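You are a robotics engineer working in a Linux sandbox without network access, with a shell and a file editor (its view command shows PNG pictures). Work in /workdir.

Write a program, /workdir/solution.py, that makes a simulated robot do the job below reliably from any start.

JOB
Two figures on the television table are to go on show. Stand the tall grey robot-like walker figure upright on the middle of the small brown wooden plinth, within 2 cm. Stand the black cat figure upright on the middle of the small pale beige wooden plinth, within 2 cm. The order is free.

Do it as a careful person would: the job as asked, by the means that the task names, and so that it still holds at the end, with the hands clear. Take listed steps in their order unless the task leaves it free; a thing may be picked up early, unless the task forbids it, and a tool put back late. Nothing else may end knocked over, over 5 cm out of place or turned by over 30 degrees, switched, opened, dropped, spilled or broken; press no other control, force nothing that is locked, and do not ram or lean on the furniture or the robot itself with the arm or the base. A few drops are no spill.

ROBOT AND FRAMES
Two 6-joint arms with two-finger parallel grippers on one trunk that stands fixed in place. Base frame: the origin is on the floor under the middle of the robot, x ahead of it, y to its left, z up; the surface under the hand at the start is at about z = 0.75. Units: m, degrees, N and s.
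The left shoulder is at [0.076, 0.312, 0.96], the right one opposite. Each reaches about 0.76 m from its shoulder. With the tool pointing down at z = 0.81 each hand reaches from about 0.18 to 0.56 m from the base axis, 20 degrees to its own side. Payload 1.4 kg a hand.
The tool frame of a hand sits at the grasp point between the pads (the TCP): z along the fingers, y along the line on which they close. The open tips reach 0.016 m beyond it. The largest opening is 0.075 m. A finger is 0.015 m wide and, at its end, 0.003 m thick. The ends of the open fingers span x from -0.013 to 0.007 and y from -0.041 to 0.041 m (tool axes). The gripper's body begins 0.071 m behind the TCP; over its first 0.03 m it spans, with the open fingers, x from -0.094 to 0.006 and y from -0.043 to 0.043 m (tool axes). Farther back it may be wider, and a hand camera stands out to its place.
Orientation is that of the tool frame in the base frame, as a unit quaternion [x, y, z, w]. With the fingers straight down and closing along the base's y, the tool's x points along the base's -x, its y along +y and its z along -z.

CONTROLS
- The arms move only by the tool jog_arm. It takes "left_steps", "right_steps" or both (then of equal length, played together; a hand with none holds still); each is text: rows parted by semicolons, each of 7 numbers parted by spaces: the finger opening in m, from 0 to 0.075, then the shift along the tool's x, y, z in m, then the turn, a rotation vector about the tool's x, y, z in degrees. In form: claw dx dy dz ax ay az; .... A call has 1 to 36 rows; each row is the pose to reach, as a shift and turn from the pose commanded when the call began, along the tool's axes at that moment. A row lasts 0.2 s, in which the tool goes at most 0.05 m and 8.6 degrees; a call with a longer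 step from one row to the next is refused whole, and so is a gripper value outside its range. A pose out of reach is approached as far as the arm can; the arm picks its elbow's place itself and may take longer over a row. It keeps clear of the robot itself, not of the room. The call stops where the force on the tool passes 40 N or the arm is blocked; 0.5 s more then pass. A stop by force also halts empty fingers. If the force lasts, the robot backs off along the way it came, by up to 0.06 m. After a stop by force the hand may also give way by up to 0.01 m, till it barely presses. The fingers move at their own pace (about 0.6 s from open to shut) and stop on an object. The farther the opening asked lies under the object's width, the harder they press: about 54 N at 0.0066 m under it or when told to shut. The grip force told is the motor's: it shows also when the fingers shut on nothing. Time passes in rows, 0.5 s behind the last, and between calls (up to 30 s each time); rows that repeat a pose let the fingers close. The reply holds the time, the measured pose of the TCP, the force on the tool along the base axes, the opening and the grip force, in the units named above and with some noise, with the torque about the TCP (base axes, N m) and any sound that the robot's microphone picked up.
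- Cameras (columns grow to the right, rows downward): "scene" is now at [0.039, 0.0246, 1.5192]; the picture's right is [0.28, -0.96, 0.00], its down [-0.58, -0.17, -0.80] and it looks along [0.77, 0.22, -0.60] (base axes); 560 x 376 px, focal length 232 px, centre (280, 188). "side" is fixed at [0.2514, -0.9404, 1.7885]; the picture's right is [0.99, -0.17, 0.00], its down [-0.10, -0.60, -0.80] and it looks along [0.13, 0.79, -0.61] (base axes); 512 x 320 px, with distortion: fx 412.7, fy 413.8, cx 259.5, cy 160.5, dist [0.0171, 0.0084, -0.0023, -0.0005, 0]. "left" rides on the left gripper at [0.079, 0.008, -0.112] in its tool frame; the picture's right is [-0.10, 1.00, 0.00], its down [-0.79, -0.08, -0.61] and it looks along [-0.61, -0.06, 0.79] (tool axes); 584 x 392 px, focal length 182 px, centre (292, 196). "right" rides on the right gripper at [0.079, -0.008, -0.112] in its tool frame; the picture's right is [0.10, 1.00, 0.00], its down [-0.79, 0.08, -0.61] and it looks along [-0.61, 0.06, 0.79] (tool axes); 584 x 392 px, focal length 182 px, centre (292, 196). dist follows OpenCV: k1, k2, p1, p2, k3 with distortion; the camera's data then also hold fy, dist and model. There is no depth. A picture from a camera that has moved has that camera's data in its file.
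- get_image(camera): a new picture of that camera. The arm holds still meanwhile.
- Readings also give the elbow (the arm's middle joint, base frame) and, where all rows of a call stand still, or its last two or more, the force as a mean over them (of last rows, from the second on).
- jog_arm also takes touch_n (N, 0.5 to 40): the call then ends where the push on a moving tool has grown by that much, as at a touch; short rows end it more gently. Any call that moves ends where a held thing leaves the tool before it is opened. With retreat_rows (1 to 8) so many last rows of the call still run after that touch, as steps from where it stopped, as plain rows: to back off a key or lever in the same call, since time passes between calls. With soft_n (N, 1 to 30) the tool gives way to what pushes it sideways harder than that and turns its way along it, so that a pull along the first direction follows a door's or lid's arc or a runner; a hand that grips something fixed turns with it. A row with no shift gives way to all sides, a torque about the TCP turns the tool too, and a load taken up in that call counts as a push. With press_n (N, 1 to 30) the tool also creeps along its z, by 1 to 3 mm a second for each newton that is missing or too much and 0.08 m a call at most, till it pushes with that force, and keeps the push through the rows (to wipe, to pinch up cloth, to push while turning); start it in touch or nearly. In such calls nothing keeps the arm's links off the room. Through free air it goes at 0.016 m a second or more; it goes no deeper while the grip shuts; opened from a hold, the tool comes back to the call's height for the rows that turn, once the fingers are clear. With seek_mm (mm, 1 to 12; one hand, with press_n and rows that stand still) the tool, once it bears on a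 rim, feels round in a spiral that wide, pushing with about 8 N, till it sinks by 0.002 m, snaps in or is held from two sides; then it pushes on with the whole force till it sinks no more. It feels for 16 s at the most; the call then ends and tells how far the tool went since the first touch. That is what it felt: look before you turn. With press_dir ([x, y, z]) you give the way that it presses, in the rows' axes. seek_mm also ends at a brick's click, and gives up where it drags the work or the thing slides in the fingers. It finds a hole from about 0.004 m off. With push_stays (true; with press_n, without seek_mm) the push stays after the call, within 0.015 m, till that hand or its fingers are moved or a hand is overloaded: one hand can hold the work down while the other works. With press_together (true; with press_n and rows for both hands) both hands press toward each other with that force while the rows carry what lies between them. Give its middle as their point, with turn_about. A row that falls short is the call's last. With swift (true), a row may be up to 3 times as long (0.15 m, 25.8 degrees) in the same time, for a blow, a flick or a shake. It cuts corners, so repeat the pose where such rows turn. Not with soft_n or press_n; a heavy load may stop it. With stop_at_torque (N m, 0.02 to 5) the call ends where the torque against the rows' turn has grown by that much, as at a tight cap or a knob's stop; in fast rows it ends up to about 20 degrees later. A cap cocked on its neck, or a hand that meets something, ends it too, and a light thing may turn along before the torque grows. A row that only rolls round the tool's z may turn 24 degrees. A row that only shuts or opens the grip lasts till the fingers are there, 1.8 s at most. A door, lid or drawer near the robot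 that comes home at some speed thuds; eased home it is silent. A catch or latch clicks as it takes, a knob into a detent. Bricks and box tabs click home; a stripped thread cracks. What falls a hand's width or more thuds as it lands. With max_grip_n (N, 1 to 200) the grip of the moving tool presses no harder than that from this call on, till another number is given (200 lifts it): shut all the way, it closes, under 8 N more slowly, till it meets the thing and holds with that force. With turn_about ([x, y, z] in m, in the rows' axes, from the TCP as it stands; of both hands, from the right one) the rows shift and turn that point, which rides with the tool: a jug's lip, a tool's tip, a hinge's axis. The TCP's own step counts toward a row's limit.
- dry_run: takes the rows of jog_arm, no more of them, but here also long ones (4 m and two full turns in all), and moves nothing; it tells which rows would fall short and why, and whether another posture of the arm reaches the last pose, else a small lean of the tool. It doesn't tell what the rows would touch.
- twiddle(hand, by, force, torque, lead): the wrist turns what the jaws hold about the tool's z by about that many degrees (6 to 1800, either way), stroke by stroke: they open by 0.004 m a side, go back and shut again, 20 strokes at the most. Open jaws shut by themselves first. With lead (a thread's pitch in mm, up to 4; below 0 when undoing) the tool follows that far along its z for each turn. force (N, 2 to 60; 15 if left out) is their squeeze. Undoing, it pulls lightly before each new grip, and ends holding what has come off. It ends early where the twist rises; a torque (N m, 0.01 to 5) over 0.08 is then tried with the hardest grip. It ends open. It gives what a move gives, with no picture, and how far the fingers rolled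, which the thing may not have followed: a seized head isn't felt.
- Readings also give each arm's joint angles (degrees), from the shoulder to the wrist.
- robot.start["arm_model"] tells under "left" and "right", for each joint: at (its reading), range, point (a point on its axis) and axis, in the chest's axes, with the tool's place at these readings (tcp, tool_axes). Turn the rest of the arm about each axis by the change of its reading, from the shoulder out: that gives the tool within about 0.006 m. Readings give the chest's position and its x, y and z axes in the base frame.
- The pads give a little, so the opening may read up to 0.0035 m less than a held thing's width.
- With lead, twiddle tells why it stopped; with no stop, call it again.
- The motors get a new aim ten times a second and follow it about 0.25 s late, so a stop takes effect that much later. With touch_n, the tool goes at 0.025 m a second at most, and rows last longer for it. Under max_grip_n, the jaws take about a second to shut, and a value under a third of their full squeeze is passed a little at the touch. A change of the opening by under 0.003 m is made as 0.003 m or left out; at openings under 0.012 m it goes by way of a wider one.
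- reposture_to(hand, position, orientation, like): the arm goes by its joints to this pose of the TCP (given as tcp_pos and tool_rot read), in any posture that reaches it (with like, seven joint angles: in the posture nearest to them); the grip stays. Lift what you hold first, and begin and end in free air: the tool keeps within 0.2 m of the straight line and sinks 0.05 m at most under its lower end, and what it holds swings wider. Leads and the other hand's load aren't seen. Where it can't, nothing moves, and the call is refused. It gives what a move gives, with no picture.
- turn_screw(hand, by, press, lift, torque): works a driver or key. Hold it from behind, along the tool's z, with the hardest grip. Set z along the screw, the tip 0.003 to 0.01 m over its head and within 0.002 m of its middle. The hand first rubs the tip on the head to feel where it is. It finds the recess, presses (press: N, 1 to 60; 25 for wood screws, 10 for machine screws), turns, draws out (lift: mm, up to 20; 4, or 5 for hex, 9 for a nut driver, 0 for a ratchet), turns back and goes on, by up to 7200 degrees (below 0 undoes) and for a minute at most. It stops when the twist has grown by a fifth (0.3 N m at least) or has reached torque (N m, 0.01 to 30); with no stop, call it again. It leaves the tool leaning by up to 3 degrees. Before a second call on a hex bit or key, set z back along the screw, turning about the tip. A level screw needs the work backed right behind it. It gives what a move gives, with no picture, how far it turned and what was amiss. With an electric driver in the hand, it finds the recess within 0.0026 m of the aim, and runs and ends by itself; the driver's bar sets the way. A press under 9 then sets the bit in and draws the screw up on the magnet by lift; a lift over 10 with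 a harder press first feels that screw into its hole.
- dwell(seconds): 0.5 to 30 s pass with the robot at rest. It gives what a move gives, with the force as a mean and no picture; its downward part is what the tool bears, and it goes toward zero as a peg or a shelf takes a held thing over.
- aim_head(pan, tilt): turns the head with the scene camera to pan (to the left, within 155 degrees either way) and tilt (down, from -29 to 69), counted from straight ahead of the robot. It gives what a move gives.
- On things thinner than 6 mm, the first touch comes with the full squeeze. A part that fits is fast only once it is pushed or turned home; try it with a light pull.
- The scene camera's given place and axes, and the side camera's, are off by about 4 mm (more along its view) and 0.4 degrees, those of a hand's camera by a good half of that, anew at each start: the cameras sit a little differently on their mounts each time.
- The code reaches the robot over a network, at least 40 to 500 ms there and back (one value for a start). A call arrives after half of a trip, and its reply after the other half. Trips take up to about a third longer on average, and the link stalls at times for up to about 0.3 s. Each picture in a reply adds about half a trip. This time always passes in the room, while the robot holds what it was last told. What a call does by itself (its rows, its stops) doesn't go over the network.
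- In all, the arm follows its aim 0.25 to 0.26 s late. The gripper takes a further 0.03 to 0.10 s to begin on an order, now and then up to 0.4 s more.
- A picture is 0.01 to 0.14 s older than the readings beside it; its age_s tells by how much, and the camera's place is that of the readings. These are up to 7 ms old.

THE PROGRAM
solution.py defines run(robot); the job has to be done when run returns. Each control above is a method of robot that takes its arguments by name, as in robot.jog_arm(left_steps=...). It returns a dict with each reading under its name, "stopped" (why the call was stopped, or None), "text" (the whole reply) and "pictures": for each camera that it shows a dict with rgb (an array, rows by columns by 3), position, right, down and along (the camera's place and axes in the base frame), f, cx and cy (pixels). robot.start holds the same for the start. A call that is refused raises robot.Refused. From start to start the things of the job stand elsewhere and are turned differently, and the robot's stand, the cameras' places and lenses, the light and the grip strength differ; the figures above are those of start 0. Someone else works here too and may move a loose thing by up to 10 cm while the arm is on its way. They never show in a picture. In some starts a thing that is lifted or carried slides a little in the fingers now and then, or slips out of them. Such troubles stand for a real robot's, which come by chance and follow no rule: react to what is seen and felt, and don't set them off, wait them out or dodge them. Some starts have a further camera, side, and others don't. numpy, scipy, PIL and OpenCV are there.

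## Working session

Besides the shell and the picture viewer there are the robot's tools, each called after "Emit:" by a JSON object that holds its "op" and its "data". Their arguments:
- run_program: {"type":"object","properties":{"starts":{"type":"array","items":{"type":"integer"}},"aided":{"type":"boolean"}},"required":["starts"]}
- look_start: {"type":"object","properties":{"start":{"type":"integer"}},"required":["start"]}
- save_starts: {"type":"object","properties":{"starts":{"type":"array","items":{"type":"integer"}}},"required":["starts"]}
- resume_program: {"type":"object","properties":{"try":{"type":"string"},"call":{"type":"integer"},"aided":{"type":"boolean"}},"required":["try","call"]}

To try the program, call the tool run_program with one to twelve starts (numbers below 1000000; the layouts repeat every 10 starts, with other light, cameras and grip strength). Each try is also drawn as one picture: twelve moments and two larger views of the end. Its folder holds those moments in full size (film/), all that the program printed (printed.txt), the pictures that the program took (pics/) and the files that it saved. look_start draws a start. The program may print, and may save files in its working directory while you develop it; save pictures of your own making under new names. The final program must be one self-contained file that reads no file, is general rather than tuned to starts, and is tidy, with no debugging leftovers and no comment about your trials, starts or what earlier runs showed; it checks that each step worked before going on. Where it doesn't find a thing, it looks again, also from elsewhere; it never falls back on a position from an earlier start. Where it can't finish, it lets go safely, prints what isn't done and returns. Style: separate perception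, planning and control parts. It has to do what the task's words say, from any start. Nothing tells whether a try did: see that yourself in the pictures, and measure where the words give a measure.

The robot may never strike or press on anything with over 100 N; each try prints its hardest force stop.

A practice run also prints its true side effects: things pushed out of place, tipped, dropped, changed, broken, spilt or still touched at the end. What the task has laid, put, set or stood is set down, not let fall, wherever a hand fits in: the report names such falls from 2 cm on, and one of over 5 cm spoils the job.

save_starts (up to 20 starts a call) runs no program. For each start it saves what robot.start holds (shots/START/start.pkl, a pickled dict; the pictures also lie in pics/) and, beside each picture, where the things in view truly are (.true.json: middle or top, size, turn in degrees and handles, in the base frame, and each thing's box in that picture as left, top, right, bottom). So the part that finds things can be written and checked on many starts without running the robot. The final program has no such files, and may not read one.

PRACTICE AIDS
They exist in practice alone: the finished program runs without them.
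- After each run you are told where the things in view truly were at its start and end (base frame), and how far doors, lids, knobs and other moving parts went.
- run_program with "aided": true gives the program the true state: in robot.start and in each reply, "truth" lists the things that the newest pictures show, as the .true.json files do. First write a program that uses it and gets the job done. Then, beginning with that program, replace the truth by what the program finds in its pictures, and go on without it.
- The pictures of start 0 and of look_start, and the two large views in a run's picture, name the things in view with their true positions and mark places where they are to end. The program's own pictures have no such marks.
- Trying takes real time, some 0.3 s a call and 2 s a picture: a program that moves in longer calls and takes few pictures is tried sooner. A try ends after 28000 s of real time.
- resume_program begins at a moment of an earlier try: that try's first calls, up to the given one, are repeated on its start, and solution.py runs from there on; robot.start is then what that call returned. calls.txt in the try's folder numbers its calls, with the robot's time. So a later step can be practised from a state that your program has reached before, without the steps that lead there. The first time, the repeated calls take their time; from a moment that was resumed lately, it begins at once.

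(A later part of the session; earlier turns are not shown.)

Emit:
{"op": "run_program", "data": {"starts": [10,1,12,13,14,15,16,17,18,19], "aided": true}}

```text
start 10: the program ran to its end; ended at 133 s after 124 calls; force stops 0; side effects: none; picture: runs/015_start10/film.png
truly, at the start (base frame, m): walker figure middle [0.69, 0.145, 1.049], turned -100.0 degrees; plinth middle [0.42, 0.3, 0.966], turned 0.0 degrees; cat figure middle [0.566, 0.108, 1.032], turned 70.0 degrees; plinth middle [0.453, 0.077, 0.966], turned -15.0 degrees; sticky note pad middle [0.325, -0.41, 0.753], turned -70.0 degrees; disc mailer middle [0.455, -0.49, 0.756], turned 2.0 degrees; sticky note pad middle [0.322, -0.52, 0.753], turned -115.0 degrees; remote control power key middle [0.514, -0.077, 0.976], slid to -0.0 (shut 0.0, open 0.003); remote control input key middle [0.551, -0.084, 0.976], slid to -0.0 (shut 0.0, open 0.003); remote control middle [0.585, -0.09, 0.963], turned 80.0 degrees; remote control louder key middle [0.585, -0.09, 0.976], slid to -0.0 (shut 0.0, open 0.003); tent card middle [0.525, 0.43, 0.978], turned -35.0 degrees; tent card middle [0.437, 0.69, 0.987], turned -35.0 degrees; remote control quieter key middle [0.619, -0.096, 0.976], slid to -0.0 (shut 0.0, open 0.003); audio mixer mic pan knob middle [0.408, -0.63, 0.791], turned to 135.0 degrees (shut 0.0, open 270.0); audio mixer mic level knob middle [0.383, -0.63, 0.788], turned to 0.0 degrees (shut 0.0, open 270.0)
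truly, at the end (base frame, m): walker figure middle [0.425, 0.301, 1.071], turned -73.0 degrees; plinth middle [0.42, 0.3, 0.966], turned 0.0 degrees; cat figure middle [0.454, 0.078, 1.054], turned 54.0 degrees; plinth middle [0.453, 0.077, 0.966], turned -15.0 degrees; tent card middle [0.525, 0.43, 0.978], turned -35.0 degrees; tent card middle [0.437, 0.69, 0.987], turned -35.0 degrees; television middle [0.643, 0.68, 1.266], turned -70.0 degrees
truly, parts that move: remote control power key slides from 0 (shut) to 3 (open) mm: -0 at the start, -0 to -0 on the way, -0 at the end; remote control input key slides from 0 (shut) to 3 (open) mm: -0 at the start, -0 to -0 on the way, -0 at the end; remote control louder key slides from 0 (shut) to 3 (open) mm: -0 at the start, -0 to -0 on the way, -0 at the end; remote control quieter key slides from 0 (shut) to 3 (open) mm: -0 at the start, -0 to -0 on the way, -0 at the end; audio mixer mic pan knob turns from 0 (shut) to 270 (open) degrees: 135 at the start, 135 to 135 on the way, 135 at the end; audio mixer mic level knob turns from 0 (shut) to 270 (open) degrees: 0 at the start, 0 to 0 on the way, 0 at the end; audio mixer mic bass knob turns from 0 (shut) to 270 (open) degrees: 135 at the start, 135 to 135 on the way, 135 at the end; audio mixer mic treble knob turns from 0 (shut) to 270 (open) degrees: 135 at the start, 135 to 135 on the way, 135 at the end
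 | calls 124 cpu 19 wall 413

start 1: the program ran to its end; ended at 202 s after 154 calls; force stops 0; side effects: none; picture: runs/015_start1/film.png
truly, at the start (base frame, m): walker figure middle [0.69, -0.055, 1.049], turned -100.0 degrees; plinth middle [0.42, 0.1, 0.966], turned 0.0 degrees; cat figure middle [0.562, -0.116, 1.032], turned 118.0 degrees; plinth middle [0.395, -0.114, 0.966], turned 17.0 degrees; tent card middle [0.525, 0.23, 0.978], turned -35.0 degrees; tent card middle [0.437, 0.49, 0.987], turned -35.0 degrees; sticky note pad middle [0.325, -0.61, 0.753], turned -70.0 degrees; remote control power key middle [0.514, -0.277, 0.976], slid to -0.0 (shut 0.0, open 0.003); walker figure middle [0.398, 0.649, 1.059], turned -70.0 degrees; remote control input key middle [0.551, -0.284, 0.976], slid to -0.0 (shut 0.0, open 0.003); remote control louder key middle [0.585, -0.29, 0.976], slid to -0.0 (shut 0.0, open 0.003); sticky note pad middle [0.322, -0.72, 0.753], turned -115.0 degrees; remote control middle [0.585, -0.29, 0.963], turned 80.0 degrees; remote control quieter key middle [0.619, -0.296, 0.976], slid to -0.0 (shut 0.0, open 0.003); disc mailer middle [0.455, -0.69, 0.756], turned 2.0 degrees; television middle [0.643, 0.48, 1.266], turned -70.0 degrees
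truly, at the end (base frame, m): walker figure middle [0.422, 0.099, 1.071], turned -100.0 degrees; plinth middle [0.42, 0.1, 0.966], turned 0.0 degrees; cat figure middle [0.395, -0.112, 1.054], turned 136.0 degrees; plinth middle [0.395, -0.114, 0.966], turned 17.0 degrees; tent card middle [0.437, 0.49, 0.987], turned -35.0 degrees; walker figure middle [0.398, 0.649, 1.059], turned -70.0 degrees; television middle [0.643, 0.48, 1.266], turned -70.0 degrees; remote control power key middle [0.514, -0.277, 0.976], slid to -0.0 (shut 0.0, open 0.003); remote control input key middle [0.551, -0.284, 0.976], slid to -0.0 (shut 0.0, open 0.003); tent card middle [0.525, 0.23, 0.978], turned -35.0 degrees; remote control louder key middle [0.585, -0.29, 0.976], slid to -0.0 (shut 0.0, open 0.003); remote control middle [0.585, -0.29, 0.963], turned 80.0 degrees; remote control quieter key middle [0.619, -0.296, 0.976], slid to -0.0 (shut 0.0, open 0.003)
truly, parts that move: remote control power key slides from 0 (shut) to 3 (open) mm: -0 at the start, -0 to -0 on the way, -0 at the end; remote control input key slides from 0 (shut) to 3 (open) mm: -0 at the start, -0 to -0 on the way, -0 at the end; remote control louder key slides from 0 (shut) to 3 (open) mm: -0 at the start, -0 to -0 on the way, -0 at the end; remote control quieter key slides from 0 (shut) to 3 (open) mm: -0 at the start, -0 to -0 on the way, -0 at the end; television speaker volume knob turns from 0 (shut) to 270 (open) degrees: 135 at the start, 135 to 135 on the way, 135 at the end; television power key slides from 0 (shut) to 3 (open) mm: -0 at the start, -0 to -0 on the way, -0 at the end
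#32 t46   ! stopped stopped in row 1 (right hand): the held thing left the tool; the commanded pose is now the measured one
Setback: the fingers don't hold the cat. | calls 154 cpu 21 wall 539

start 12: the program ran to its end; ended at 117 s after 97 calls; force stops 0; side effects: figure cat tipped; picture: runs/015_start12/film.png
truly, at the start (base frame, m): walker figure middle [0.69, 0.045, 1.049], turned -100.0 degrees; plinth middle [0.42, 0.2, 0.966], turned 0.0 degrees; cat figure middle [0.577, 0.001, 1.032], turned -127.0 degrees; plinth middle [0.466, 0.01, 0.966], turned -114.0 degrees; sticky note pad middle [0.325, -0.51, 0.753], turned -70.0 degrees; disc mailer middle [0.455, -0.59, 0.756], turned 2.0 degrees; tent card middle [0.437, 0.59, 0.987], turned -35.0 degrees; sticky note pad middle [0.322, -0.62, 0.753], turned -115.0 degrees; remote control power key middle [0.514, -0.177, 0.976], slid to -0.0 (shut 0.0, open 0.003); remote control input key middle [0.551, -0.184, 0.976], slid to -0.0 (shut 0.0, open 0.003); remote control middle [0.585, -0.19, 0.963], turned 80.0 degrees; remote control louder key middle [0.585, -0.19, 0.976], slid to -0.0 (shut 0.0, open 0.003); tent card middle [0.525, 0.33, 0.978], turned -35.0 degrees; remote control quieter key middle [0.619, -0.196, 0.976], slid to -0.0 (shut 0.0, open 0.003); walker figure middle [0.398, 0.749, 1.059], turned -70.0 degrees; audio mixer mic pan knob middle [0.408, -0.73, 0.791], turned to 135.0 degrees (shut 0.0, open 270.0)
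truly, at the end (base frame, m): walker figure middle [0.424, 0.201, 1.071], turned -100.0 degrees; plinth middle [0.42, 0.2, 0.966], turned 0.0 degrees; cat figure middle [0.608, -0.035, 0.979], turned -78.0 degrees; plinth middle [0.466, 0.01, 0.966], turned -114.0 degrees; tent card middle [0.437, 0.59, 0.987], turned -35.0 degrees; tent card middle [0.525, 0.33, 0.978], turned -35.0 degrees; walker figure middle [0.398, 0.749, 1.059], turned -70.0 degrees; television middle [0.643, 0.58, 1.266], turned -70.0 degrees
truly, parts that move: remote control power key slides from 0 (shut) to 3 (open) mm: -0 at the start, -0 to -0 on the way, -0 at the end; remote control input key slides from 0 (shut) to 3 (open) mm: -0 at the start, -0 to -0 on the way, -0 at the end; remote control louder key slides from 0 (shut) to 3 (open) mm: -0 at the start, -0 to -0 on the way, -0 at the end; remote control quieter key slides from 0 (shut) to 3 (open) mm: -0 at the start, -0 to -0 on the way, -0 at the end; audio mixer mic pan knob turns from 0 (shut) to 270 (open) degrees: 135 at the start, 135 to 135 on the way, 135 at the end; audio mixer mic bass knob turns from 0 (shut) to 270 (open) degrees: 135 at the start, 135 to 135 on the way, 135 at the end; audio mixer mic treble knob turns from 0 (shut) to 270 (open) degrees: 135 at the start, 135 to 135 on the way, 135 at the end; television speaker volume knob turns from 0 (shut) to 270 (open) degrees: 135 at the start, 135 to 135 on the way, 135 at the end
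#32 t44   ! stopped stopped in row 5 (right hand): the held thing left the tool; the commanded pose is now the measured one
Setback: the fingers don't hold the cat.
Not done: the cat isn't seen on the middle of the beige plinth. | calls 97 cpu 17 wall 414

start 13: the program ran to its end; ended at 329 s after 290 calls; force stops 0; side effects: none; picture: runs/015_start13/film.png
truly, at the start (base frame, m): walker figure middle [0.69, 0.095, 1.049], turned -100.0 degrees; plinth middle [0.42, 0.25, 0.966], turned 0.0 degrees; cat figure middle [0.536, 0.022, 1.032], turned -82.0 degrees; plinth middle [0.419, 0.063, 0.966], turned 84.0 degrees; sticky note pad middle [0.325, -0.46, 0.753], turned -70.0 degrees; remote control power key middle [0.514, -0.127, 0.976], slid to -0.0 (shut 0.0, open 0.003); remote control input key middle [0.551, -0.134, 0.976], slid to -0.0 (shut 0.0, open 0.003); remote control middle [0.585, -0.14, 0.963], turned 80.0 degrees; remote control louder key middle [0.585, -0.14, 0.976], slid to -0.0 (shut 0.0, open 0.003); tent card middle [0.437, 0.64, 0.987], turned -35.0 degrees; disc mailer middle [0.455, -0.54, 0.756], turned 2.0 degrees; remote control quieter key middle [0.619, -0.146, 0.976], slid to -0.0 (shut 0.0, open 0.003); tent card middle [0.525, 0.38, 0.978], turned -35.0 degrees; sticky note pad middle [0.322, -0.57, 0.753], turned -115.0 degrees; walker figure middle [0.398, 0.799, 1.059], turned -70.0 degrees; television speaker volume knob middle [0.692, -0.131, 1.09], turned to 135.0 degrees (shut 0.0, open 270.0)
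truly, at the end (base frame, m): walker figure middle [0.426, 0.254, 1.071], turned -95.0 degrees; plinth middle [0.42, 0.25, 0.966], turned 0.0 degrees; cat figure middle [0.422, 0.06, 1.054], turned -74.0 degrees; plinth middle [0.419, 0.063, 0.966], turned 84.0 degrees; tent card middle [0.437, 0.64, 0.987], turned -35.0 degrees; tent card middle [0.525, 0.38, 0.978], turned -35.0 degrees; television middle [0.643, 0.63, 1.266], turned -70.0 degrees; walker figure middle [0.398, 0.799, 1.059], turned -70.0 degrees
truly, parts that move: remote control power key slides from 0 (shut) to 3 (open) mm: -0 at the start, -0 to -0 on the way, -0 at the end; remote control input key slides from 0 (shut) to 3 (open) mm: -0 at the start, -0 to -0 on the way, -0 at the end; remote control louder key slides from 0 (shut) to 3 (open) mm: -0 at the start, -0 to -0 on the way, -0 at the end; remote control quieter key slides from 0 (shut) to 3 (open) mm: -0 at the start, -0 to -0 on the way, -0 at the end; television speaker volume knob turns from 0 (shut) to 270 (open) degrees: 135 at the start, 135 to 135 on the way, 135 at the end; television power key slides from 0 (shut) to 3 (open) mm: -0 at the start, -0 to -0 on the way, -0 at the end
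 now the measured one
Setback: the fingers don't hold the cat.
#53 t70   ! stopped stopped in row 5 (right hand): the held thing left the tool; the commanded pose is now the measured one
Setback: the fingers don't hold the cat.
#82 t106   ! stopped stopped in row 5 (right hand): the held thing left the tool; the commanded pose is now the measured one
Setback: the fingers don't hold the cat.
#112 t143   ! stopped stopped in row 4 (left hand): the held thing left the tool; the commanded pose is now the measured one
Setback: the fingers don't hold the walker.
#143 t182   ! stopped stopped in row 5 (left hand): the held thing left the tool; the commanded pose is now the measured one
Setback: the fingers don't hold the walker.
#178 t222   ! stopped stopped in row 4 (left hand): the held thing left the tool; the commanded pose is now the measured one
Setback: the fingers don't hold the walker. | calls 290 cpu 53 wall 1267

start 14: the program ran to its end; ended at 115 s after 115 calls; force stops 0; side effects: none; picture: runs/015_start14/film.png
truly, at the start (base frame, m): walker figure middle [0.69, 0.045, 1.049], turned -100.0 degrees; plinth middle [0.42, 0.2, 0.966], turned 0.0 degrees; cat figure middle [0.488, -0.085, 1.032], turned 147.0 degrees; plinth middle [0.433, 0.015, 0.966], turned -1.0 degrees; sticky note pad middle [0.325, -0.51, 0.753], turned -70.0 degrees; disc mailer middle [0.455, -0.59, 0.756], turned 2.0 degrees; tent card middle [0.437, 0.59, 0.987], turned -35.0 degrees; sticky note pad middle [0.322, -0.62, 0.753], turned -115.0 degrees; remote control power key middle [0.514, -0.177, 0.976], slid to -0.0 (shut 0.0, open 0.003); remote control input key middle [0.551, -0.184, 0.976], slid to -0.0 (shut 0.0, open 0.003); remote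 control middle [0.585, -0.19, 0.963], turned 80.0 degrees; remote control louder key middle [0.585, -0.19, 0.976], slid to -0.0 (shut 0.0, open 0.003); tent card middle [0.525, 0.33, 0.978], turned -35.0 degrees; walker figure middle [0.398, 0.749, 1.059], turned -70.0 degrees; remote control quieter key middle [0.619, -0.196, 0.976], slid to -0.0 (shut 0.0, open 0.003); audio mixer mic pan knob middle [0.408, -0.73, 0.791], turned to 135.0 degrees (shut 0.0, open 270.0)
truly, at the end (base frame, m): walker figure middle [0.423, 0.202, 1.071], turned -93.0 degrees; plinth middle [0.42, 0.2, 0.966], turned 0.0 degrees; cat figure middle [0.433, 0.017, 1.054], turned 160.0 degrees; plinth middle [0.433, 0.015, 0.966], turned -1.0 degrees; tent card middle [0.437, 0.59, 0.987], turned -35.0 degrees; tent card middle [0.525, 0.33, 0.978], turned -35.0 degrees; walker figure middle [0.398, 0.749, 1.059], turned -70.0 degrees; television middle [0.643, 0.58, 1.266], turned -70.0 degrees; remote control power key middle [0.514, -0.177, 0.976], slid to -0.0 (shut 0.0, open 0.003)
truly, parts that move: remote control power key slides from 0 (shut) to 3 (open) mm: -0 at the start, -0 to -0 on the way, -0 at the end; remote control input key slides from 0 (shut) to 3 (open) mm: -0 at the start, -0 to -0 on the way, -0 at the end; remote control louder key slides from 0 (shut) to 3 (open) mm: -0 at the start, -0 to -0 on the way, -0 at the end; remote control quieter key slides from 0 (shut) to 3 (open) mm: -0 at the start, -0 to -0 on the way, -0 at the end; audio mixer mic pan knob turns from 0 (shut) to 270 (open) degrees: 135 at the start, 135 to 135 on the way, 135 at the end; audio mixer mic bass knob turns from 0 (shut) to 270 (open) degrees: 135 at the start, 135 to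 135 on the way, 135 at the end; audio mixer mic treble knob turns from 0 (shut) to 270 (open) degrees: 135 at the start, 135 to 135 on the way, 135 at the end; television speaker volume knob turns from 0 (shut) to 270 (open) degrees: 135 at the start, 135 to 135 on the way, 135 at the end
 | calls 115 cpu 16 wall 355

start 15: the program ran to its end; ended at 123 s after 112 calls; force stops 0; side effects: none; picture: runs/015_start15/film.png
truly, at the start (base frame, m): walker figure middle [0.69, 0.045, 1.049], turned -100.0 degrees; plinth middle [0.42, 0.2, 0.966], turned 0.0 degrees; cat figure middle [0.555, 0.007, 1.032], turned 178.0 degrees; plinth middle [0.459, 0.008, 0.966], turned 64.0 degrees; sticky note pad middle [0.325, -0.51, 0.753], turned -70.0 degrees; disc mailer middle [0.455, -0.59, 0.756], turned 2.0 degrees; tent card middle [0.437, 0.59, 0.987], turned -35.0 degrees; sticky note pad middle [0.322, -0.62, 0.753], turned -115.0 degrees; remote control power key middle [0.514, -0.177, 0.976], slid to -0.0 (shut 0.0, open 0.003); remote control input key middle [0.551, -0.184, 0.976], slid to -0.0 (shut 0.0, open 0.003); remote control middle [0.585, -0.19, 0.963], turned 80.0 degrees; remote control louder key middle [0.585, -0.19, 0.976], slid to -0.0 (shut 0.0, open 0.003); walker figure middle [0.398, 0.749, 1.059], turned -70.0 degrees; tent card middle [0.525, 0.33, 0.978], turned -35.0 degrees; remote control quieter key middle [0.619, -0.196, 0.976], slid to -0.0 (shut 0.0, open 0.003); audio mixer mic pan knob middle [0.408, -0.73, 0.791], turned to 135.0 degrees (shut 0.0, open 270.0)
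truly, at the end (base frame, m): walker figure middle [0.424, 0.2, 1.071], turned -82.0 degrees; plinth middle [0.42, 0.2, 0.966], turned 0.0 degrees; cat figure middle [0.461, 0.006, 1.054], turned 171.0 degrees; plinth middle [0.459, 0.008, 0.966], turned 64.0 degrees; tent card middle [0.437, 0.59, 0.987], turned -35.0 degrees; tent card middle [0.525, 0.33, 0.978], turned -35.0 degrees; walker figure middle [0.398, 0.749, 1.059], turned -70.0 degrees; television middle [0.643, 0.58, 1.266], turned -70.0 degrees
truly, parts that move: remote control power key slides from 0 (shut) to 3 (open) mm: -0 at the start, -0 to -0 on the way, -0 at the end; remote control input key slides from 0 (shut) to 3 (open) mm: -0 at the start, -0 to -0 on the way, -0 at the end; remote control louder key slides from 0 (shut) to 3 (open) mm: -0 at the start, -0 to -0 on the way, -0 at the end; remote control quieter key slides from 0 (shut) to 3 (open) mm: -0 at the start, -0 to -0 on the way, -0 at the end; audio mixer mic pan knob turns from 0 (shut) to 270 (open) degrees: 135 at the start, 135 to 135 on the way, 135 at the end; audio mixer mic bass knob turns from 0 (shut) to 270 (open) degrees: 135 at the start, 135 to 135 on the way, 135 at the end; audio mixer mic treble knob turns from 0 (shut) to 270 (open) degrees: 135 at the start, 135 to 135 on the way, 135 at the end; television speaker volume knob turns from 0 (shut) to 270 (open) degrees: 135 at the start, 135 to 135 on the way, 135 at the end
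Setback: the brown plinth is no longer where it was.
Not done: the cat isn't seen on the middle of the beige plinth. | calls 112 cpu 19 wall 429

start 16: the program ran to its end; ended at 111 s after 117 calls; force stops 0; side effects: none; picture: runs/015_start16/film.png
truly, at the start (base frame, m): walker figure middle [0.702, 0.008, 1.049], turned -2.0 degrees; plinth middle [0.42, 0.2, 0.966], turned 0.0 degrees; cat figure middle [0.559, -0.078, 1.032], turned 159.0 degrees; plinth middle [0.446, 0.023, 0.966], turned 34.0 degrees; sticky note pad middle [0.325, -0.51, 0.753], turned -70.0 degrees; disc mailer middle [0.455, -0.59, 0.756], turned 2.0 degrees; tent card middle [0.437, 0.59, 0.987], turned -35.0 degrees; sticky note pad middle [0.322, -0.62, 0.753], turned -115.0 degrees; remote control power key middle [0.514, -0.177, 0.976], slid to -0.0 (shut 0.0, open 0.003); remote control input key middle [0.551, -0.184, 0.976], slid to -0.0 (shut 0.0, open 0.003); remote control middle [0.585, -0.19, 0.963], turned 80.0 degrees; remote control louder key middle [0.585, -0.19, 0.976], slid to -0.0 (shut 0.0, open 0.003); tent card middle [0.525, 0.33, 0.978], turned -35.0 degrees; walker figure middle [0.398, 0.749, 1.059], turned -70.0 degrees; audio mixer mic level knob middle [0.383, -0.73, 0.788], turned to 0.0 degrees (shut 0.0, open 270.0); audio mixer mic pan knob middle [0.408, -0.73, 0.791], turned to 135.0 degrees (shut 0.0, open 270.0)
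truly, at the end (base frame, m): walker figure middle [0.418, 0.204, 1.071], turned 11.0 degrees; plinth middle [0.42, 0.2, 0.966], turned 0.0 degrees; cat figure middle [0.445, 0.026, 1.054], turned 174.0 degrees; plinth middle [0.446, 0.023, 0.966], turned 34.0 degrees; tent card middle [0.437, 0.59, 0.987], turned -35.0 degrees; tent card middle [0.525, 0.33, 0.978], turned -35.0 degrees; walker figure middle [0.398, 0.749, 1.059], turned -70.0 degrees; television middle [0.643, 0.58, 1.266], turned -70.0 degrees
truly, parts that move: remote control power key slides from 0 (shut) to 3 (open) mm: -0 at the start, -0 to -0 on the way, -0 at the end; remote control input key slides from 0 (shut) to 3 (open) mm: -0 at the start, -0 to -0 on the way, -0 at the end; remote control louder key slides from 0 (shut) to 3 (open) mm: -0 at the start, -0 to -0 on the way, -0 at the end; audio mixer mic level knob turns from 0 (shut) to 270 (open) degrees: 0 at the start, 0 to 0 on the way, 0 at the end; audio mixer mic pan knob turns from 0 (shut) to 270 (open) degrees: 135 at the start, 135 to 135 on the way, 135 at the end; audio mixer mic bass knob turns from 0 (shut) to 270 (open) degrees: 135 at the start, 135 to 135 on the way, 135 at the end; remote control quieter key slides from 0 (shut) to 3 (open) mm: -0 at the start, -0 to -0 on the way, -0 at the end; television speaker volume knob turns from 0 (shut) to 270 (open) degrees: 135 at the start, 135 to 135 on the way, 135 at the end
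 | calls 117 cpu 15 wall 363

start 17: the program ran to its end; ended at 137 s after 122 calls; force stops 0; side effects: none; picture: runs/015_start17/film.png
truly, at the start (base frame, m): walker figure middle [0.69, -0.055, 1.049], turned -100.0 degrees; plinth middle [0.42, 0.1, 0.966], turned 0.0 degrees; cat figure middle [0.531, -0.09, 1.032], turned 1.0 degrees; plinth middle [0.428, -0.124, 0.966], turned 17.0 degrees; tent card middle [0.525, 0.23, 0.978], turned -35.0 degrees; tent card middle [0.437, 0.49, 0.987], turned -35.0 degrees; sticky note pad middle [0.325, -0.61, 0.753], turned -70.0 degrees; remote control power key middle [0.514, -0.277, 0.976], slid to -0.0 (shut 0.0, open 0.003); walker figure middle [0.398, 0.649, 1.059], turned -70.0 degrees; remote control input key middle [0.551, -0.284, 0.976], slid to -0.0 (shut 0.0, open 0.003); sticky note pad middle [0.322, -0.72, 0.753], turned -115.0 degrees; remote control louder key middle [0.585, -0.29, 0.976], slid to -0.0 (shut 0.0, open 0.003); remote control middle [0.585, -0.29, 0.963], turned 80.0 degrees; disc mailer middle [0.455, -0.69, 0.756], turned 2.0 degrees; remote control quieter key middle [0.619, -0.296, 0.976], slid to -0.0 (shut 0.0, open 0.003); television middle [0.643, 0.48, 1.266], turned -70.0 degrees
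truly, at the end (base frame, m): walker figure middle [0.423, 0.101, 1.071], turned -100.0 degrees; plinth middle [0.42, 0.1, 0.966], turned 0.0 degrees; cat figure middle [0.434, -0.127, 1.054], turned -8.0 degrees; plinth middle [0.428, -0.124, 0.966], turned 17.0 degrees; tent card middle [0.437, 0.49, 0.987], turned -35.0 degrees; walker figure middle [0.398, 0.649, 1.059], turned -70.0 degrees; television middle [0.643, 0.48, 1.266], turned -70.0 degrees; remote control power key middle [0.514, -0.277, 0.976], slid to -0.0 (shut 0.0, open 0.003); remote control input key middle [0.551, -0.284, 0.976], slid to -0.0 (shut 0.0, open 0.003); tent card middle [0.525, 0.23, 0.978], turned -35.0 degrees; remote control louder key middle [0.585, -0.29, 0.976], slid to -0.0 (shut 0.0, open 0.003); remote control middle [0.585, -0.29, 0.963], turned 80.0 degrees
truly, parts that move: remote control power key slides from 0 (shut) to 3 (open) mm: -0 at the start, -0 to -0 on the way, -0 at the end; remote control input key slides from 0 (shut) to 3 (open) mm: -0 at the start, -0 to -0 on the way, -0 at the end; remote control louder key slides from 0 (shut) to 3 (open) mm: -0 at the start, -0 to -0 on the way, -0 at the end; remote control quieter key slides from 0 (shut) to 3 (open) mm: -0 at the start, -0 to -0 on the way, -0 at the end; television power key slides from 0 (shut) to 3 (open) mm: -0 at the start, -0 to -0 on the way, -0 at the end; television speaker volume knob turns from 0 (shut) to 270 (open) degrees: 135 at the start, 135 to 135 on the way, 135 at the end
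 | calls 122 cpu 17 wall 458

start 18: the program ran to its end; ended at 146 s after 113 calls; force stops 0; side effects: none; picture: runs/015_start18/film.png
truly, at the start (base frame, m): walker figure middle [0.69, -0.055, 1.049], turned -100.0 degrees; plinth middle [0.42, 0.1, 0.966], turned 0.0 degrees; cat figure middle [0.562, -0.104, 1.032], turned 144.0 degrees; plinth middle [0.413, -0.113, 0.966], turned -20.0 degrees; tent card middle [0.437, 0.49, 0.987], turned -35.0 degrees; tent card middle [0.525, 0.23, 0.978], turned -35.0 degrees; sticky note pad middle [0.325, -0.61, 0.753], turned -70.0 degrees; walker figure middle [0.398, 0.649, 1.059], turned -70.0 degrees; remote control input key middle [0.551, -0.284, 0.976], slid to -0.0 (shut 0.0, open 0.003); sticky note pad middle [0.322, -0.72, 0.753], turned -115.0 degrees; remote control louder key middle [0.585, -0.29, 0.976], slid to -0.0 (shut 0.0, open 0.003); remote control middle [0.585, -0.29, 0.963], turned 80.0 degrees; disc mailer middle [0.455, -0.69, 0.756], turned 2.0 degrees; remote control quieter key middle [0.619, -0.296, 0.976], slid to -0.0 (shut 0.0, open 0.003); television middle [0.643, 0.48, 1.266], turned -70.0 degrees
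truly, at the end (base frame, m): walker figure middle [0.421, 0.1, 1.071], turned -100.0 degrees; plinth middle [0.42, 0.1, 0.966], turned 0.0 degrees; cat figure middle [0.414, -0.109, 1.054], turned 152.0 degrees; plinth middle [0.413, -0.113, 0.966], turned -20.0 degrees; tent card middle [0.437, 0.49, 0.987], turned -35.0 degrees; walker figure middle [0.398, 0.649, 1.059], turned -70.0 degrees; television middle [0.643, 0.48, 1.266], turned -70.0 degrees; remote control power key middle [0.514, -0.277, 0.976], slid to -0.0 (shut 0.0, open 0.003); remote control input key middle [0.551, -0.284, 0.976], slid to -0.0 (shut 0.0, open 0.003); tent card middle [0.525, 0.23, 0.978], turned -35.0 degrees; remote control louder key middle [0.585, -0.29, 0.976], slid to -0.0 (shut 0.0, open 0.003); remote control middle [0.585, -0.29, 0.963], turned 80.0 degrees
truly, parts that move: remote control input key slides from 0 (shut) to 3 (open) mm: -0 at the start, -0 to -0 on the way, -0 at the end; remote control louder key slides from 0 (shut) to 3 (open) mm: -0 at the start, -0 to -0 on the way, -0 at the end; remote control quieter key slides from 0 (shut) to 3 (open) mm: -0 at the start, -0 to -0 on the way, -0 at the end; television speaker volume knob turns from 0 (shut) to 270 (open) degrees: 135 at the start, 135 to 135 on the way, 135 at the end; remote control power key slides from 0 (shut) to 3 (open) mm: -0 at the start, -0 to -0 on the way, -0 at the end
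 | calls 113 cpu 16 wall 412

start 19: the program ran to its end; ended at 128 s after 125 calls; force stops 0; side effects: none; picture: runs/015_start19/film.png
truly, at the start (base frame, m): walker figure middle [0.69, 0.045, 1.049], turned -100.0 degrees; plinth middle [0.42, 0.2, 0.966], turned 0.0 degrees; cat figure middle [0.611, -0.089, 1.032], turned -3.0 degrees; plinth middle [0.428, 0.015, 0.966], turned -39.0 degrees; sticky note pad middle [0.325, -0.51, 0.753], turned -70.0 degrees; disc mailer middle [0.455, -0.59, 0.756], turned 2.0 degrees; tent card middle [0.437, 0.59, 0.987], turned -35.0 degrees; sticky note pad middle [0.322, -0.62, 0.753], turned -115.0 degrees; remote control power key middle [0.514, -0.177, 0.976], slid to -0.0 (shut 0.0, open 0.003); remote control input key middle [0.551, -0.184, 0.976], slid to -0.0 (shut 0.0, open 0.003); remote control middle [0.585, -0.19, 0.963], turned 80.0 degrees; remote control louder key middle [0.585, -0.19, 0.976], slid to -0.0 (shut 0.0, open 0.003); tent card middle [0.525, 0.33, 0.978], turned -35.0 degrees; walker figure middle [0.398, 0.749, 1.059], turned -70.0 degrees; remote control quieter key middle [0.619, -0.196, 0.976], slid to -0.0 (shut 0.0, open 0.003); audio mixer mic level knob middle [0.383, -0.73, 0.788], turned to 0.0 degrees (shut 0.0, open 270.0)
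truly, at the end (base frame, m): walker figure middle [0.422, 0.199, 1.071], turned -94.0 degrees; plinth middle [0.42, 0.2, 0.966], turned 0.0 degrees; cat figure middle [0.431, 0.017, 1.054], turned 21.0 degrees; plinth middle [0.428, 0.015, 0.966], turned -39.0 degrees; tent card middle [0.437, 0.59, 0.987], turned -35.0 degrees; tent card middle [0.525, 0.33, 0.978], turned -35.0 degrees; walker figure middle [0.398, 0.749, 1.059], turned -70.0 degrees; television middle [0.643, 0.58, 1.266], turned -70.0 degrees
truly, parts that move: remote control power key slides from 0 (shut) to 3 (open) mm: -0 at the start, -0 to -0 on the way, -0 at the end; remote control input key slides from 0 (shut) to 3 (open) mm: -0 at the start, -0 to -0 on the way, -0 at the end; remote control louder key slides from 0 (shut) to 3 (open) mm: -0 at the start, -0 to -0 on the way, -0 at the end; remote control quieter key slides from 0 (shut) to 3 (open) mm: -0 at the start, -0 to -0 on the way, -0 at the end; audio mixer mic level knob turns from 0 (shut) to 270 (open) degrees: 0 at the start, 0 to 0 on the way, 0 at the end; audio mixer mic pan knob turns from 0 (shut) to 270 (open) degrees: 135 at the start, 135 to 135 on the way, 135 at the end; audio mixer mic bass knob turns from 0 (shut) to 270 (open) degrees: 135 at the start, 135 to 135 on the way, 135 at the end; television power key slides from 0 (shut) to 3 (open) mm: -0 at the start, -0 to -0 on the way, -0 at the end
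 | calls 125 cpu 19 wall 455
```

```bash
cd /workdir; ls; wc -l src/*; cat src/a_head* src/b_shapes* src/c_robot*
```

```text
dev
pics
runs
shots
solution.py
src
start0
v
   81 src/a_head.py
  115 src/b_shapes.py
   89 src/c_robot.py
  264 src/d_perception.py
  203 src/e_planning.py
  153 src/f_control.py
  245 src/g_task.py
 1150 total
"""Stand the grey walker on the brown plinth and the black cat on the beige plinth.

Perception fits shape models to the pictures of the head and hand cameras. Planning picks
the order, the hand, the grip and a way clear of the other things. Control closes the loop
round the soft joints. The task part takes each figure by its head and checks every step.
Lengths are in metres and angles in degrees; a pose is a 4 x 4 matrix in the base frame.
"""
import itertools
from collections import namedtuple

import cv2
import numpy as np
from scipy.spatial import ConvexHull
from scipy.spatial.transform import Rotation

TABLE_Z = 0.955
PLINTH_HEIGHT = 0.022
UP = np.array([0.0, 0.0, 1.0])
SIDE = {"left": 1, "right": -1}


# ======================================================================================
# Geometry
# ======================================================================================

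def turn(axis, degrees):
    c, s = np.cos(np.radians(degrees)), np.sin(np.radians(degrees))
    return np.array({"x": [[1, 0, 0], [0, c, -s], [0, s, c]],
                     "y": [[c, 0, s], [0, 1, 0], [-s, 0, c]],
                     "z": [[c, -s, 0], [s, c, 0], [0, 0, 1]]}[axis])


def frame(position, rotation=np.eye(3)):
    pose = np.eye(4)
    pose[:3, :3], pose[:3, 3] = rotation, position
    return pose


def place(pose, points):
    return np.asarray(points) @ pose[:3, :3].T + pose[:3, 3]


def shifted(pose, shift):
    return frame(pose[:3, 3] + shift, pose[:3, :3])


def rotation_vector(rotation):
    return Rotation.from_matrix(rotation).as_rotvec(degrees=True)


def heading(vector):
    return np.degrees(np.arctan2(vector[1], vector[0]))


def lean(pose):
    """Angle between a thing's own axis and the vertical."""
    return np.degrees(np.arccos(np.clip(pose[2, 2], -1, 1)))


def apart(a, b):
    """Horizontal distance between two poses."""
    return np.linalg.norm(a[:2, 3] - b[:2, 3])


def levelling(pose):
    """The least rotation that stands a thing upright."""
    return Rotation.align_vectors([UP], [pose[:3, 2]])[0].as_matrix()


def between(a, b, share):
    twist = Rotation.from_rotvec(share * rotation_vector(b[:3, :3] @ a[:3, :3].T), degrees=True)
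    return frame(a[:3, 3] + share * (b[:3, 3] - a[:3, 3]), twist.as_matrix() @ a[:3, :3])


def line(a, b, step):
    """Poses from just after a up to b, at most one step apart, where 2 degrees count as 0.01 m."""
    angle = np.linalg.norm(rotation_vector(b[:3, :3] @ a[:3, :3].T))
    count = int(max(np.linalg.norm(b[:3, 3] - a[:3, 3]), angle / 200) / step) + 1
    return [between(a, b, (k + 1) / count) for k in range(count)]


# ======================================================================================
# Shapes of the things: convex parts in millimetres, x to the front, z up from the foot
# ======================================================================================

def ball(count):
    k = np.arange(count) + 0.5
    z, angle = 1 - 2 * k / count, k * np.pi * (3 - np.sqrt(5))
    return np.c_[np.sqrt(1 - z * z) * np.cos(angle), np.sqrt(1 - z * z) * np.sin(angle), z]


def blob(centre, radii, squareness=2):
    points = ball(260)
    return centre + radii * points / np.linalg.norm(points, squareness, axis=1, keepdims=True)


def rod(start, end, start_radius, end_radius):
    return np.vstack([start + start_radius * ball(60), end + end_radius * ball(60)])


def disc(radius, height):
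    angles = np.linspace(0, 2 * np.pi, 48, endpoint=False)
    return np.array([[radius * np.cos(a), radius * np.sin(a), z] for a in angles for z in (0, height)])


def box(length, width, height):
    return np.array(list(itertools.product((-length / 2, length / 2), (-width / 2, width / 2), (0, height))))


def pair(colour, points):
    return [(colour, points), (colour, points * [1, -1, 1])]


def outside(excess):
    return np.linalg.norm(np.maximum(excess, 0), axis=1) + np.minimum(excess.max(1), 0)


Part = namedtuple("Part", "colour points exposed")


class Shape:
    """A thing made of convex parts, the first of which is its foot."""

    def __init__(self, name, parts, least_score, symmetry=360):
        self.name, self.symmetry, self.least_score = name, symmetry, least_score
        clouds = [points / 1000 for _, points in parts]
        walls = [ConvexHull(cloud).equations for cloud in clouds]
        self.parts = []
        for (colour, _), cloud in zip(parts, clouds):
            buried = [(cloud @ wall[:, :3].T + wall[:, 3]).max(1) < -0.001 for wall in walls]
            self.parts.append(Part(colour, cloud, ~np.any(buried, axis=0)))
        points = np.vstack(clouds)
        self.height = points[:, 2].max()
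        self.radius = np.hypot(points[:, 0], points[:, 1]).max()
        self.hull = points[ConvexHull(points).vertices]

    def distance(self, points):
        """Signed distance of points, given in its own frame, from the box that holds it."""
        low, high = self.hull.min(0), self.hull.max(0)
        return outside(np.maximum(low - points, points - high))


class Figure(Shape):
    """A shape with a head to hold it by: `head` in its own frame, `seat` in the tool's.

    `squeeze` is the opening that grips the head, `pitches` are the fingers' slopes, best first.
    """

    def __init__(self, name, parts, least_score, head, seat, squeeze, pitches, weight):
        super().__init__(name, parts, least_score)
        self.head, self.seat, self.squeeze = np.array(head) / 1000, np.array(seat) / 1000, squeeze / 1000
        self.pitches, self.weight = pitches, weight
        self.spheres = np.array([[0, 0, z, self.radius] for z in np.linspace(0.05, self.head[2] - 0.04, 3)]
                                + [[x, y, 0.01, 0.01] for x, y, _ in disc(0.032, 0)[::12]] + [[0, 0, 0.01, 0.01]])

    def distance(self, points):
        """Signed distance of points, given in its own frame, from the cylinder that holds it."""
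        x, y, z = points.T
        return outside(np.c_[np.hypot(x, y) - self.radius, np.maximum(-z, z - self.height)])


CAT = Figure("cat", [
    ("wood", disc(37, 5.5)),
    ("black", blob([-6, 0, 37], [26, 25, 35])),
    ("black", blob([5, 0, 79], [20, 20, 32])),
    ("black", blob([11, 0, 119], [22, 25, 21])),
    *pair("black", rod([7, 13, 130], [8, 16.5, 153], 7, 1)),
    *pair("yellow", blob([29, 12, 124], [3.5, 5, 5.5])),
    *pair("black", blob([31, 5.5, 109], [5, 7, 5])),
    *pair("white", rod([33, 12, 109], [30, 35, 110], 1.5, 4)),
    *pair("black", blob([20, 10, 37.5], [8, 8, 31])),
    *pair("black", blob([25, 10.5, 11.5], [10, 7.5, 6.5])),
    *pair("black", blob([1, 20, 22], [20, 9.5, 16])),
    ("black", rod([-27, 2, 13], [-32, 27, 24], 4.5, 4.5)),
    ("black", rod([-29, 27, 25], [-21, 35, 55], 4.5, 4.5)),
    ("black", rod([-21, 35, 55], [-16, 35, 77], 4, 4))],
    least_score=1.1, head=[11, 0, 119], seat=[-7, 0, -6], squeeze=36, pitches=(25, 18, 10, 32, 3), weight=1.7)

WALKER = Figure("walker", [
    ("black", disc(40, 4)),
    *pair("taupe", blob([11, 17, 11], [17, 10, 6])),
    ("grey", blob([0, 0, 55.5], [21, 33.5, 42.5], 3)),
    ("grey", blob([0, 0, 124], [17.5, 27, 30], 4)),
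    *pair("grey", blob([0, 37, 120], [8.5, 7, 31])),
    *pair("grey", blob([0, 38, 62], [8, 7.5, 27], 2.5)),
    ("taupe", blob([0, 0, 170.5], [17.3, 17.3, 17.5], 3)),
    ("yellow", blob([19, 0, 175], [4.5, 12, 3.5], 3))],
    least_score=1.35, head=[0, 0, 170.5], seat=[-2, 0, -6], squeeze=27, pitches=(12, 6, 0, 20, -6), weight=3.5)

BROWN_PLINTH = Shape("brown plinth", [("brown", box(50, 50, 22))], 1.7, symmetry=90)
BEIGE_PLINTH = Shape("beige plinth", [("beige", box(50, 50, 22))], 1.8, symmetry=90)
LOUDSPEAKER = Shape("loudspeaker", [("black", box(160, 140, 204))], 1.4, symmetry=180)
CARD = Shape("tent card", [("grey", box(36, 55, 47) * np.tile([[1, 1, 1], [0.05, 1, 1]], (4, 1)))], 2.2, symmetry=180)
PLINTH_OF = {WALKER: BROWN_PLINTH, CAT: BEIGE_PLINTH}


# ======================================================================================
# Shape and kinematics of the arms
# ======================================================================================

UPPER_ARM, FOREARM, WRIST = np.array([0, 0, 0.264]), np.array([0.245, 0, 0.06]), np.array([0.074, 0, 0])
WRIST_TO_TCP = np.array([0.044, 0, 0.1663])
LOWEST, HIGHEST = np.array([-146, -86, 20, -87, 4, -116]), np.array([171, 116, 172, 87, 176, 116])
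OPEN = 0.075

# Spheres (x, y, z, radius) in the tool frame: open fingers, body, camera boom and camera.
HAND_SPHERES = np.array(
    [[x, side * y, z, radius] for side in (1, -1) for x, y, z, radius in
     [(-0.002, 0.04, 0.008, 0.009), (-0.008, 0.044, -0.016, 0.015), (-0.012, 0.05, -0.048, 0.022),
      (-0.05, 0.05, -0.052, 0.026), (-0.02, 0.03, -0.08, 0.028), (-0.068, 0.03, -0.08, 0.028)]]
    + [[-0.044, 0, -0.12, 0.034], [-0.044, 0, -0.166, 0.038], [-0.11, 0, -0.166, 0.04],
       [0.005, 0, -0.13, 0.014], [0.03, 0, -0.128, 0.014], [0.055, 0, -0.126, 0.014], [0.0875, 0, -0.123, 0.024]])


def shoulder(hand):
    return np.array([0.06, 0.3 * SIDE[hand], 0.96])


def tool_rotation(azimuth, pitch):
    """Fingers pointing along `azimuth` and down by `pitch`, closing horizontally."""
    return turn("z", azimuth) @ turn("y", 90 + pitch)


def linkage(hand, joints):
    """The tool's pose, and the places of the shoulder, the elbow and the two wrist joints."""
    swing = turn("z", -SIDE[hand] * joints[0])
    points, pitch = [shoulder(hand) + 0.02 * swing[:, 0]], 0
    for link, bend in ((UPPER_ARM, joints[1]), (FOREARM, joints[2] - 90), (WRIST, joints[3])):
        pitch += bend
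        points.append(points[-1] + swing @ turn("y", pitch) @ link)
    rotation = (swing @ turn("y", pitch) @ turn("z", SIDE[hand] * (joints[4] - 90))
                @ turn("x", -SIDE[hand] * joints[5]) @ turn("y", 90))
    return frame(points[-1] + rotation @ WRIST_TO_TCP, rotation), np.array(points)


def forward(hand, joints):
    return linkage(hand, joints)[0]


def inverse(hand, pose):
    """Elbow-up joint angles that give this tool pose, or None if it is out of reach."""
    wrist = place(pose, -WRIST_TO_TCP) - shoulder(hand)
    swing = heading(wrist)
    rotation, wrist = turn("z", -swing) @ pose[:3, :3], turn("z", -swing) @ wrist
    pitch = np.degrees(np.arctan2(-rotation[2, 2], rotation[0, 2]))
    yaw = np.degrees(np.arcsin(np.clip(rotation[1, 2], -1, 1)))
    rolled = (turn("y", pitch) @ turn("z", yaw)).T @ rotation @ turn("y", -90)
    out, _, up = wrist - [0.02, 0, 0] - turn("y", pitch) @ WRIST
    span, upper, fore = np.hypot(out, up), np.linalg.norm(UPPER_ARM), np.linalg.norm(FOREARM)
    if not 0.1 < span < upper + fore:
        return None
    rise = np.arctan2(up, out) + np.arccos((upper ** 2 + span ** 2 - fore ** 2) / (2 * upper * span))
    slope = np.arctan2(FOREARM[2], FOREARM[0]) - np.arctan2(up - upper * np.sin(rise), out - upper * np.cos(rise))
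    rise, slope, side = np.degrees(rise), np.degrees(slope), SIDE[hand]
    joints = np.array([-side * swing, 90 - rise, slope + rise, pitch - slope, 90 + side * yaw,
                       -side * heading(rolled[1:, 1])])
    return joints if ((joints > LOWEST) & (joints < HIGHEST)).all() else None


def moved_spheres(pose, spheres):
    return np.c_[place(pose, spheres[:, :3]), spheres[:, 3]]


def arm_spheres(hand, joints):
    """Spheres that cover the arm from the elbow on, in the base frame."""
    pose, points = linkage(hand, joints)
    links = np.vstack([np.linspace(points[1], points[2], 7), points[2:].mean(0)])
    return np.vstack([moved_spheres(pose, HAND_SPHERES), np.c_[links, np.full(len(links), 0.04)]])


def arm_screens(hand, joints):
    """Convex point sets that cover the arm as a camera sees it from outside."""
    points = linkage(hand, joints)[1]
    upper_arm = np.vstack([points[0] + 0.04 * ball(20), points[1] + 0.055 * ball(20)])
    return [sphere[:3] + (sphere[3] + 0.004) * ball(30) for sphere in arm_spheres(hand, joints)] + [upper_arm]


def finger_screens(pose, gap):
    """Convex point sets that cover the gripper as its own camera sees it."""
    finger = np.array([[0.008, -0.001, 0.018], [-0.008, -0.001, 0.018], [0.008, 0.005, 0.018],
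                       [0.012, -0.001, -0.05], [0.012, 0.034, -0.06], [-0.07, -0.001, -0.06]]) + [0, gap / 2, 0]
    body = np.array(list(itertools.product((-0.094, 0.008), (-0.07, 0.07), (-0.1, -0.05))))
    return [place(pose, points) for points in (finger, finger * [1, -1, 1], body)]
```

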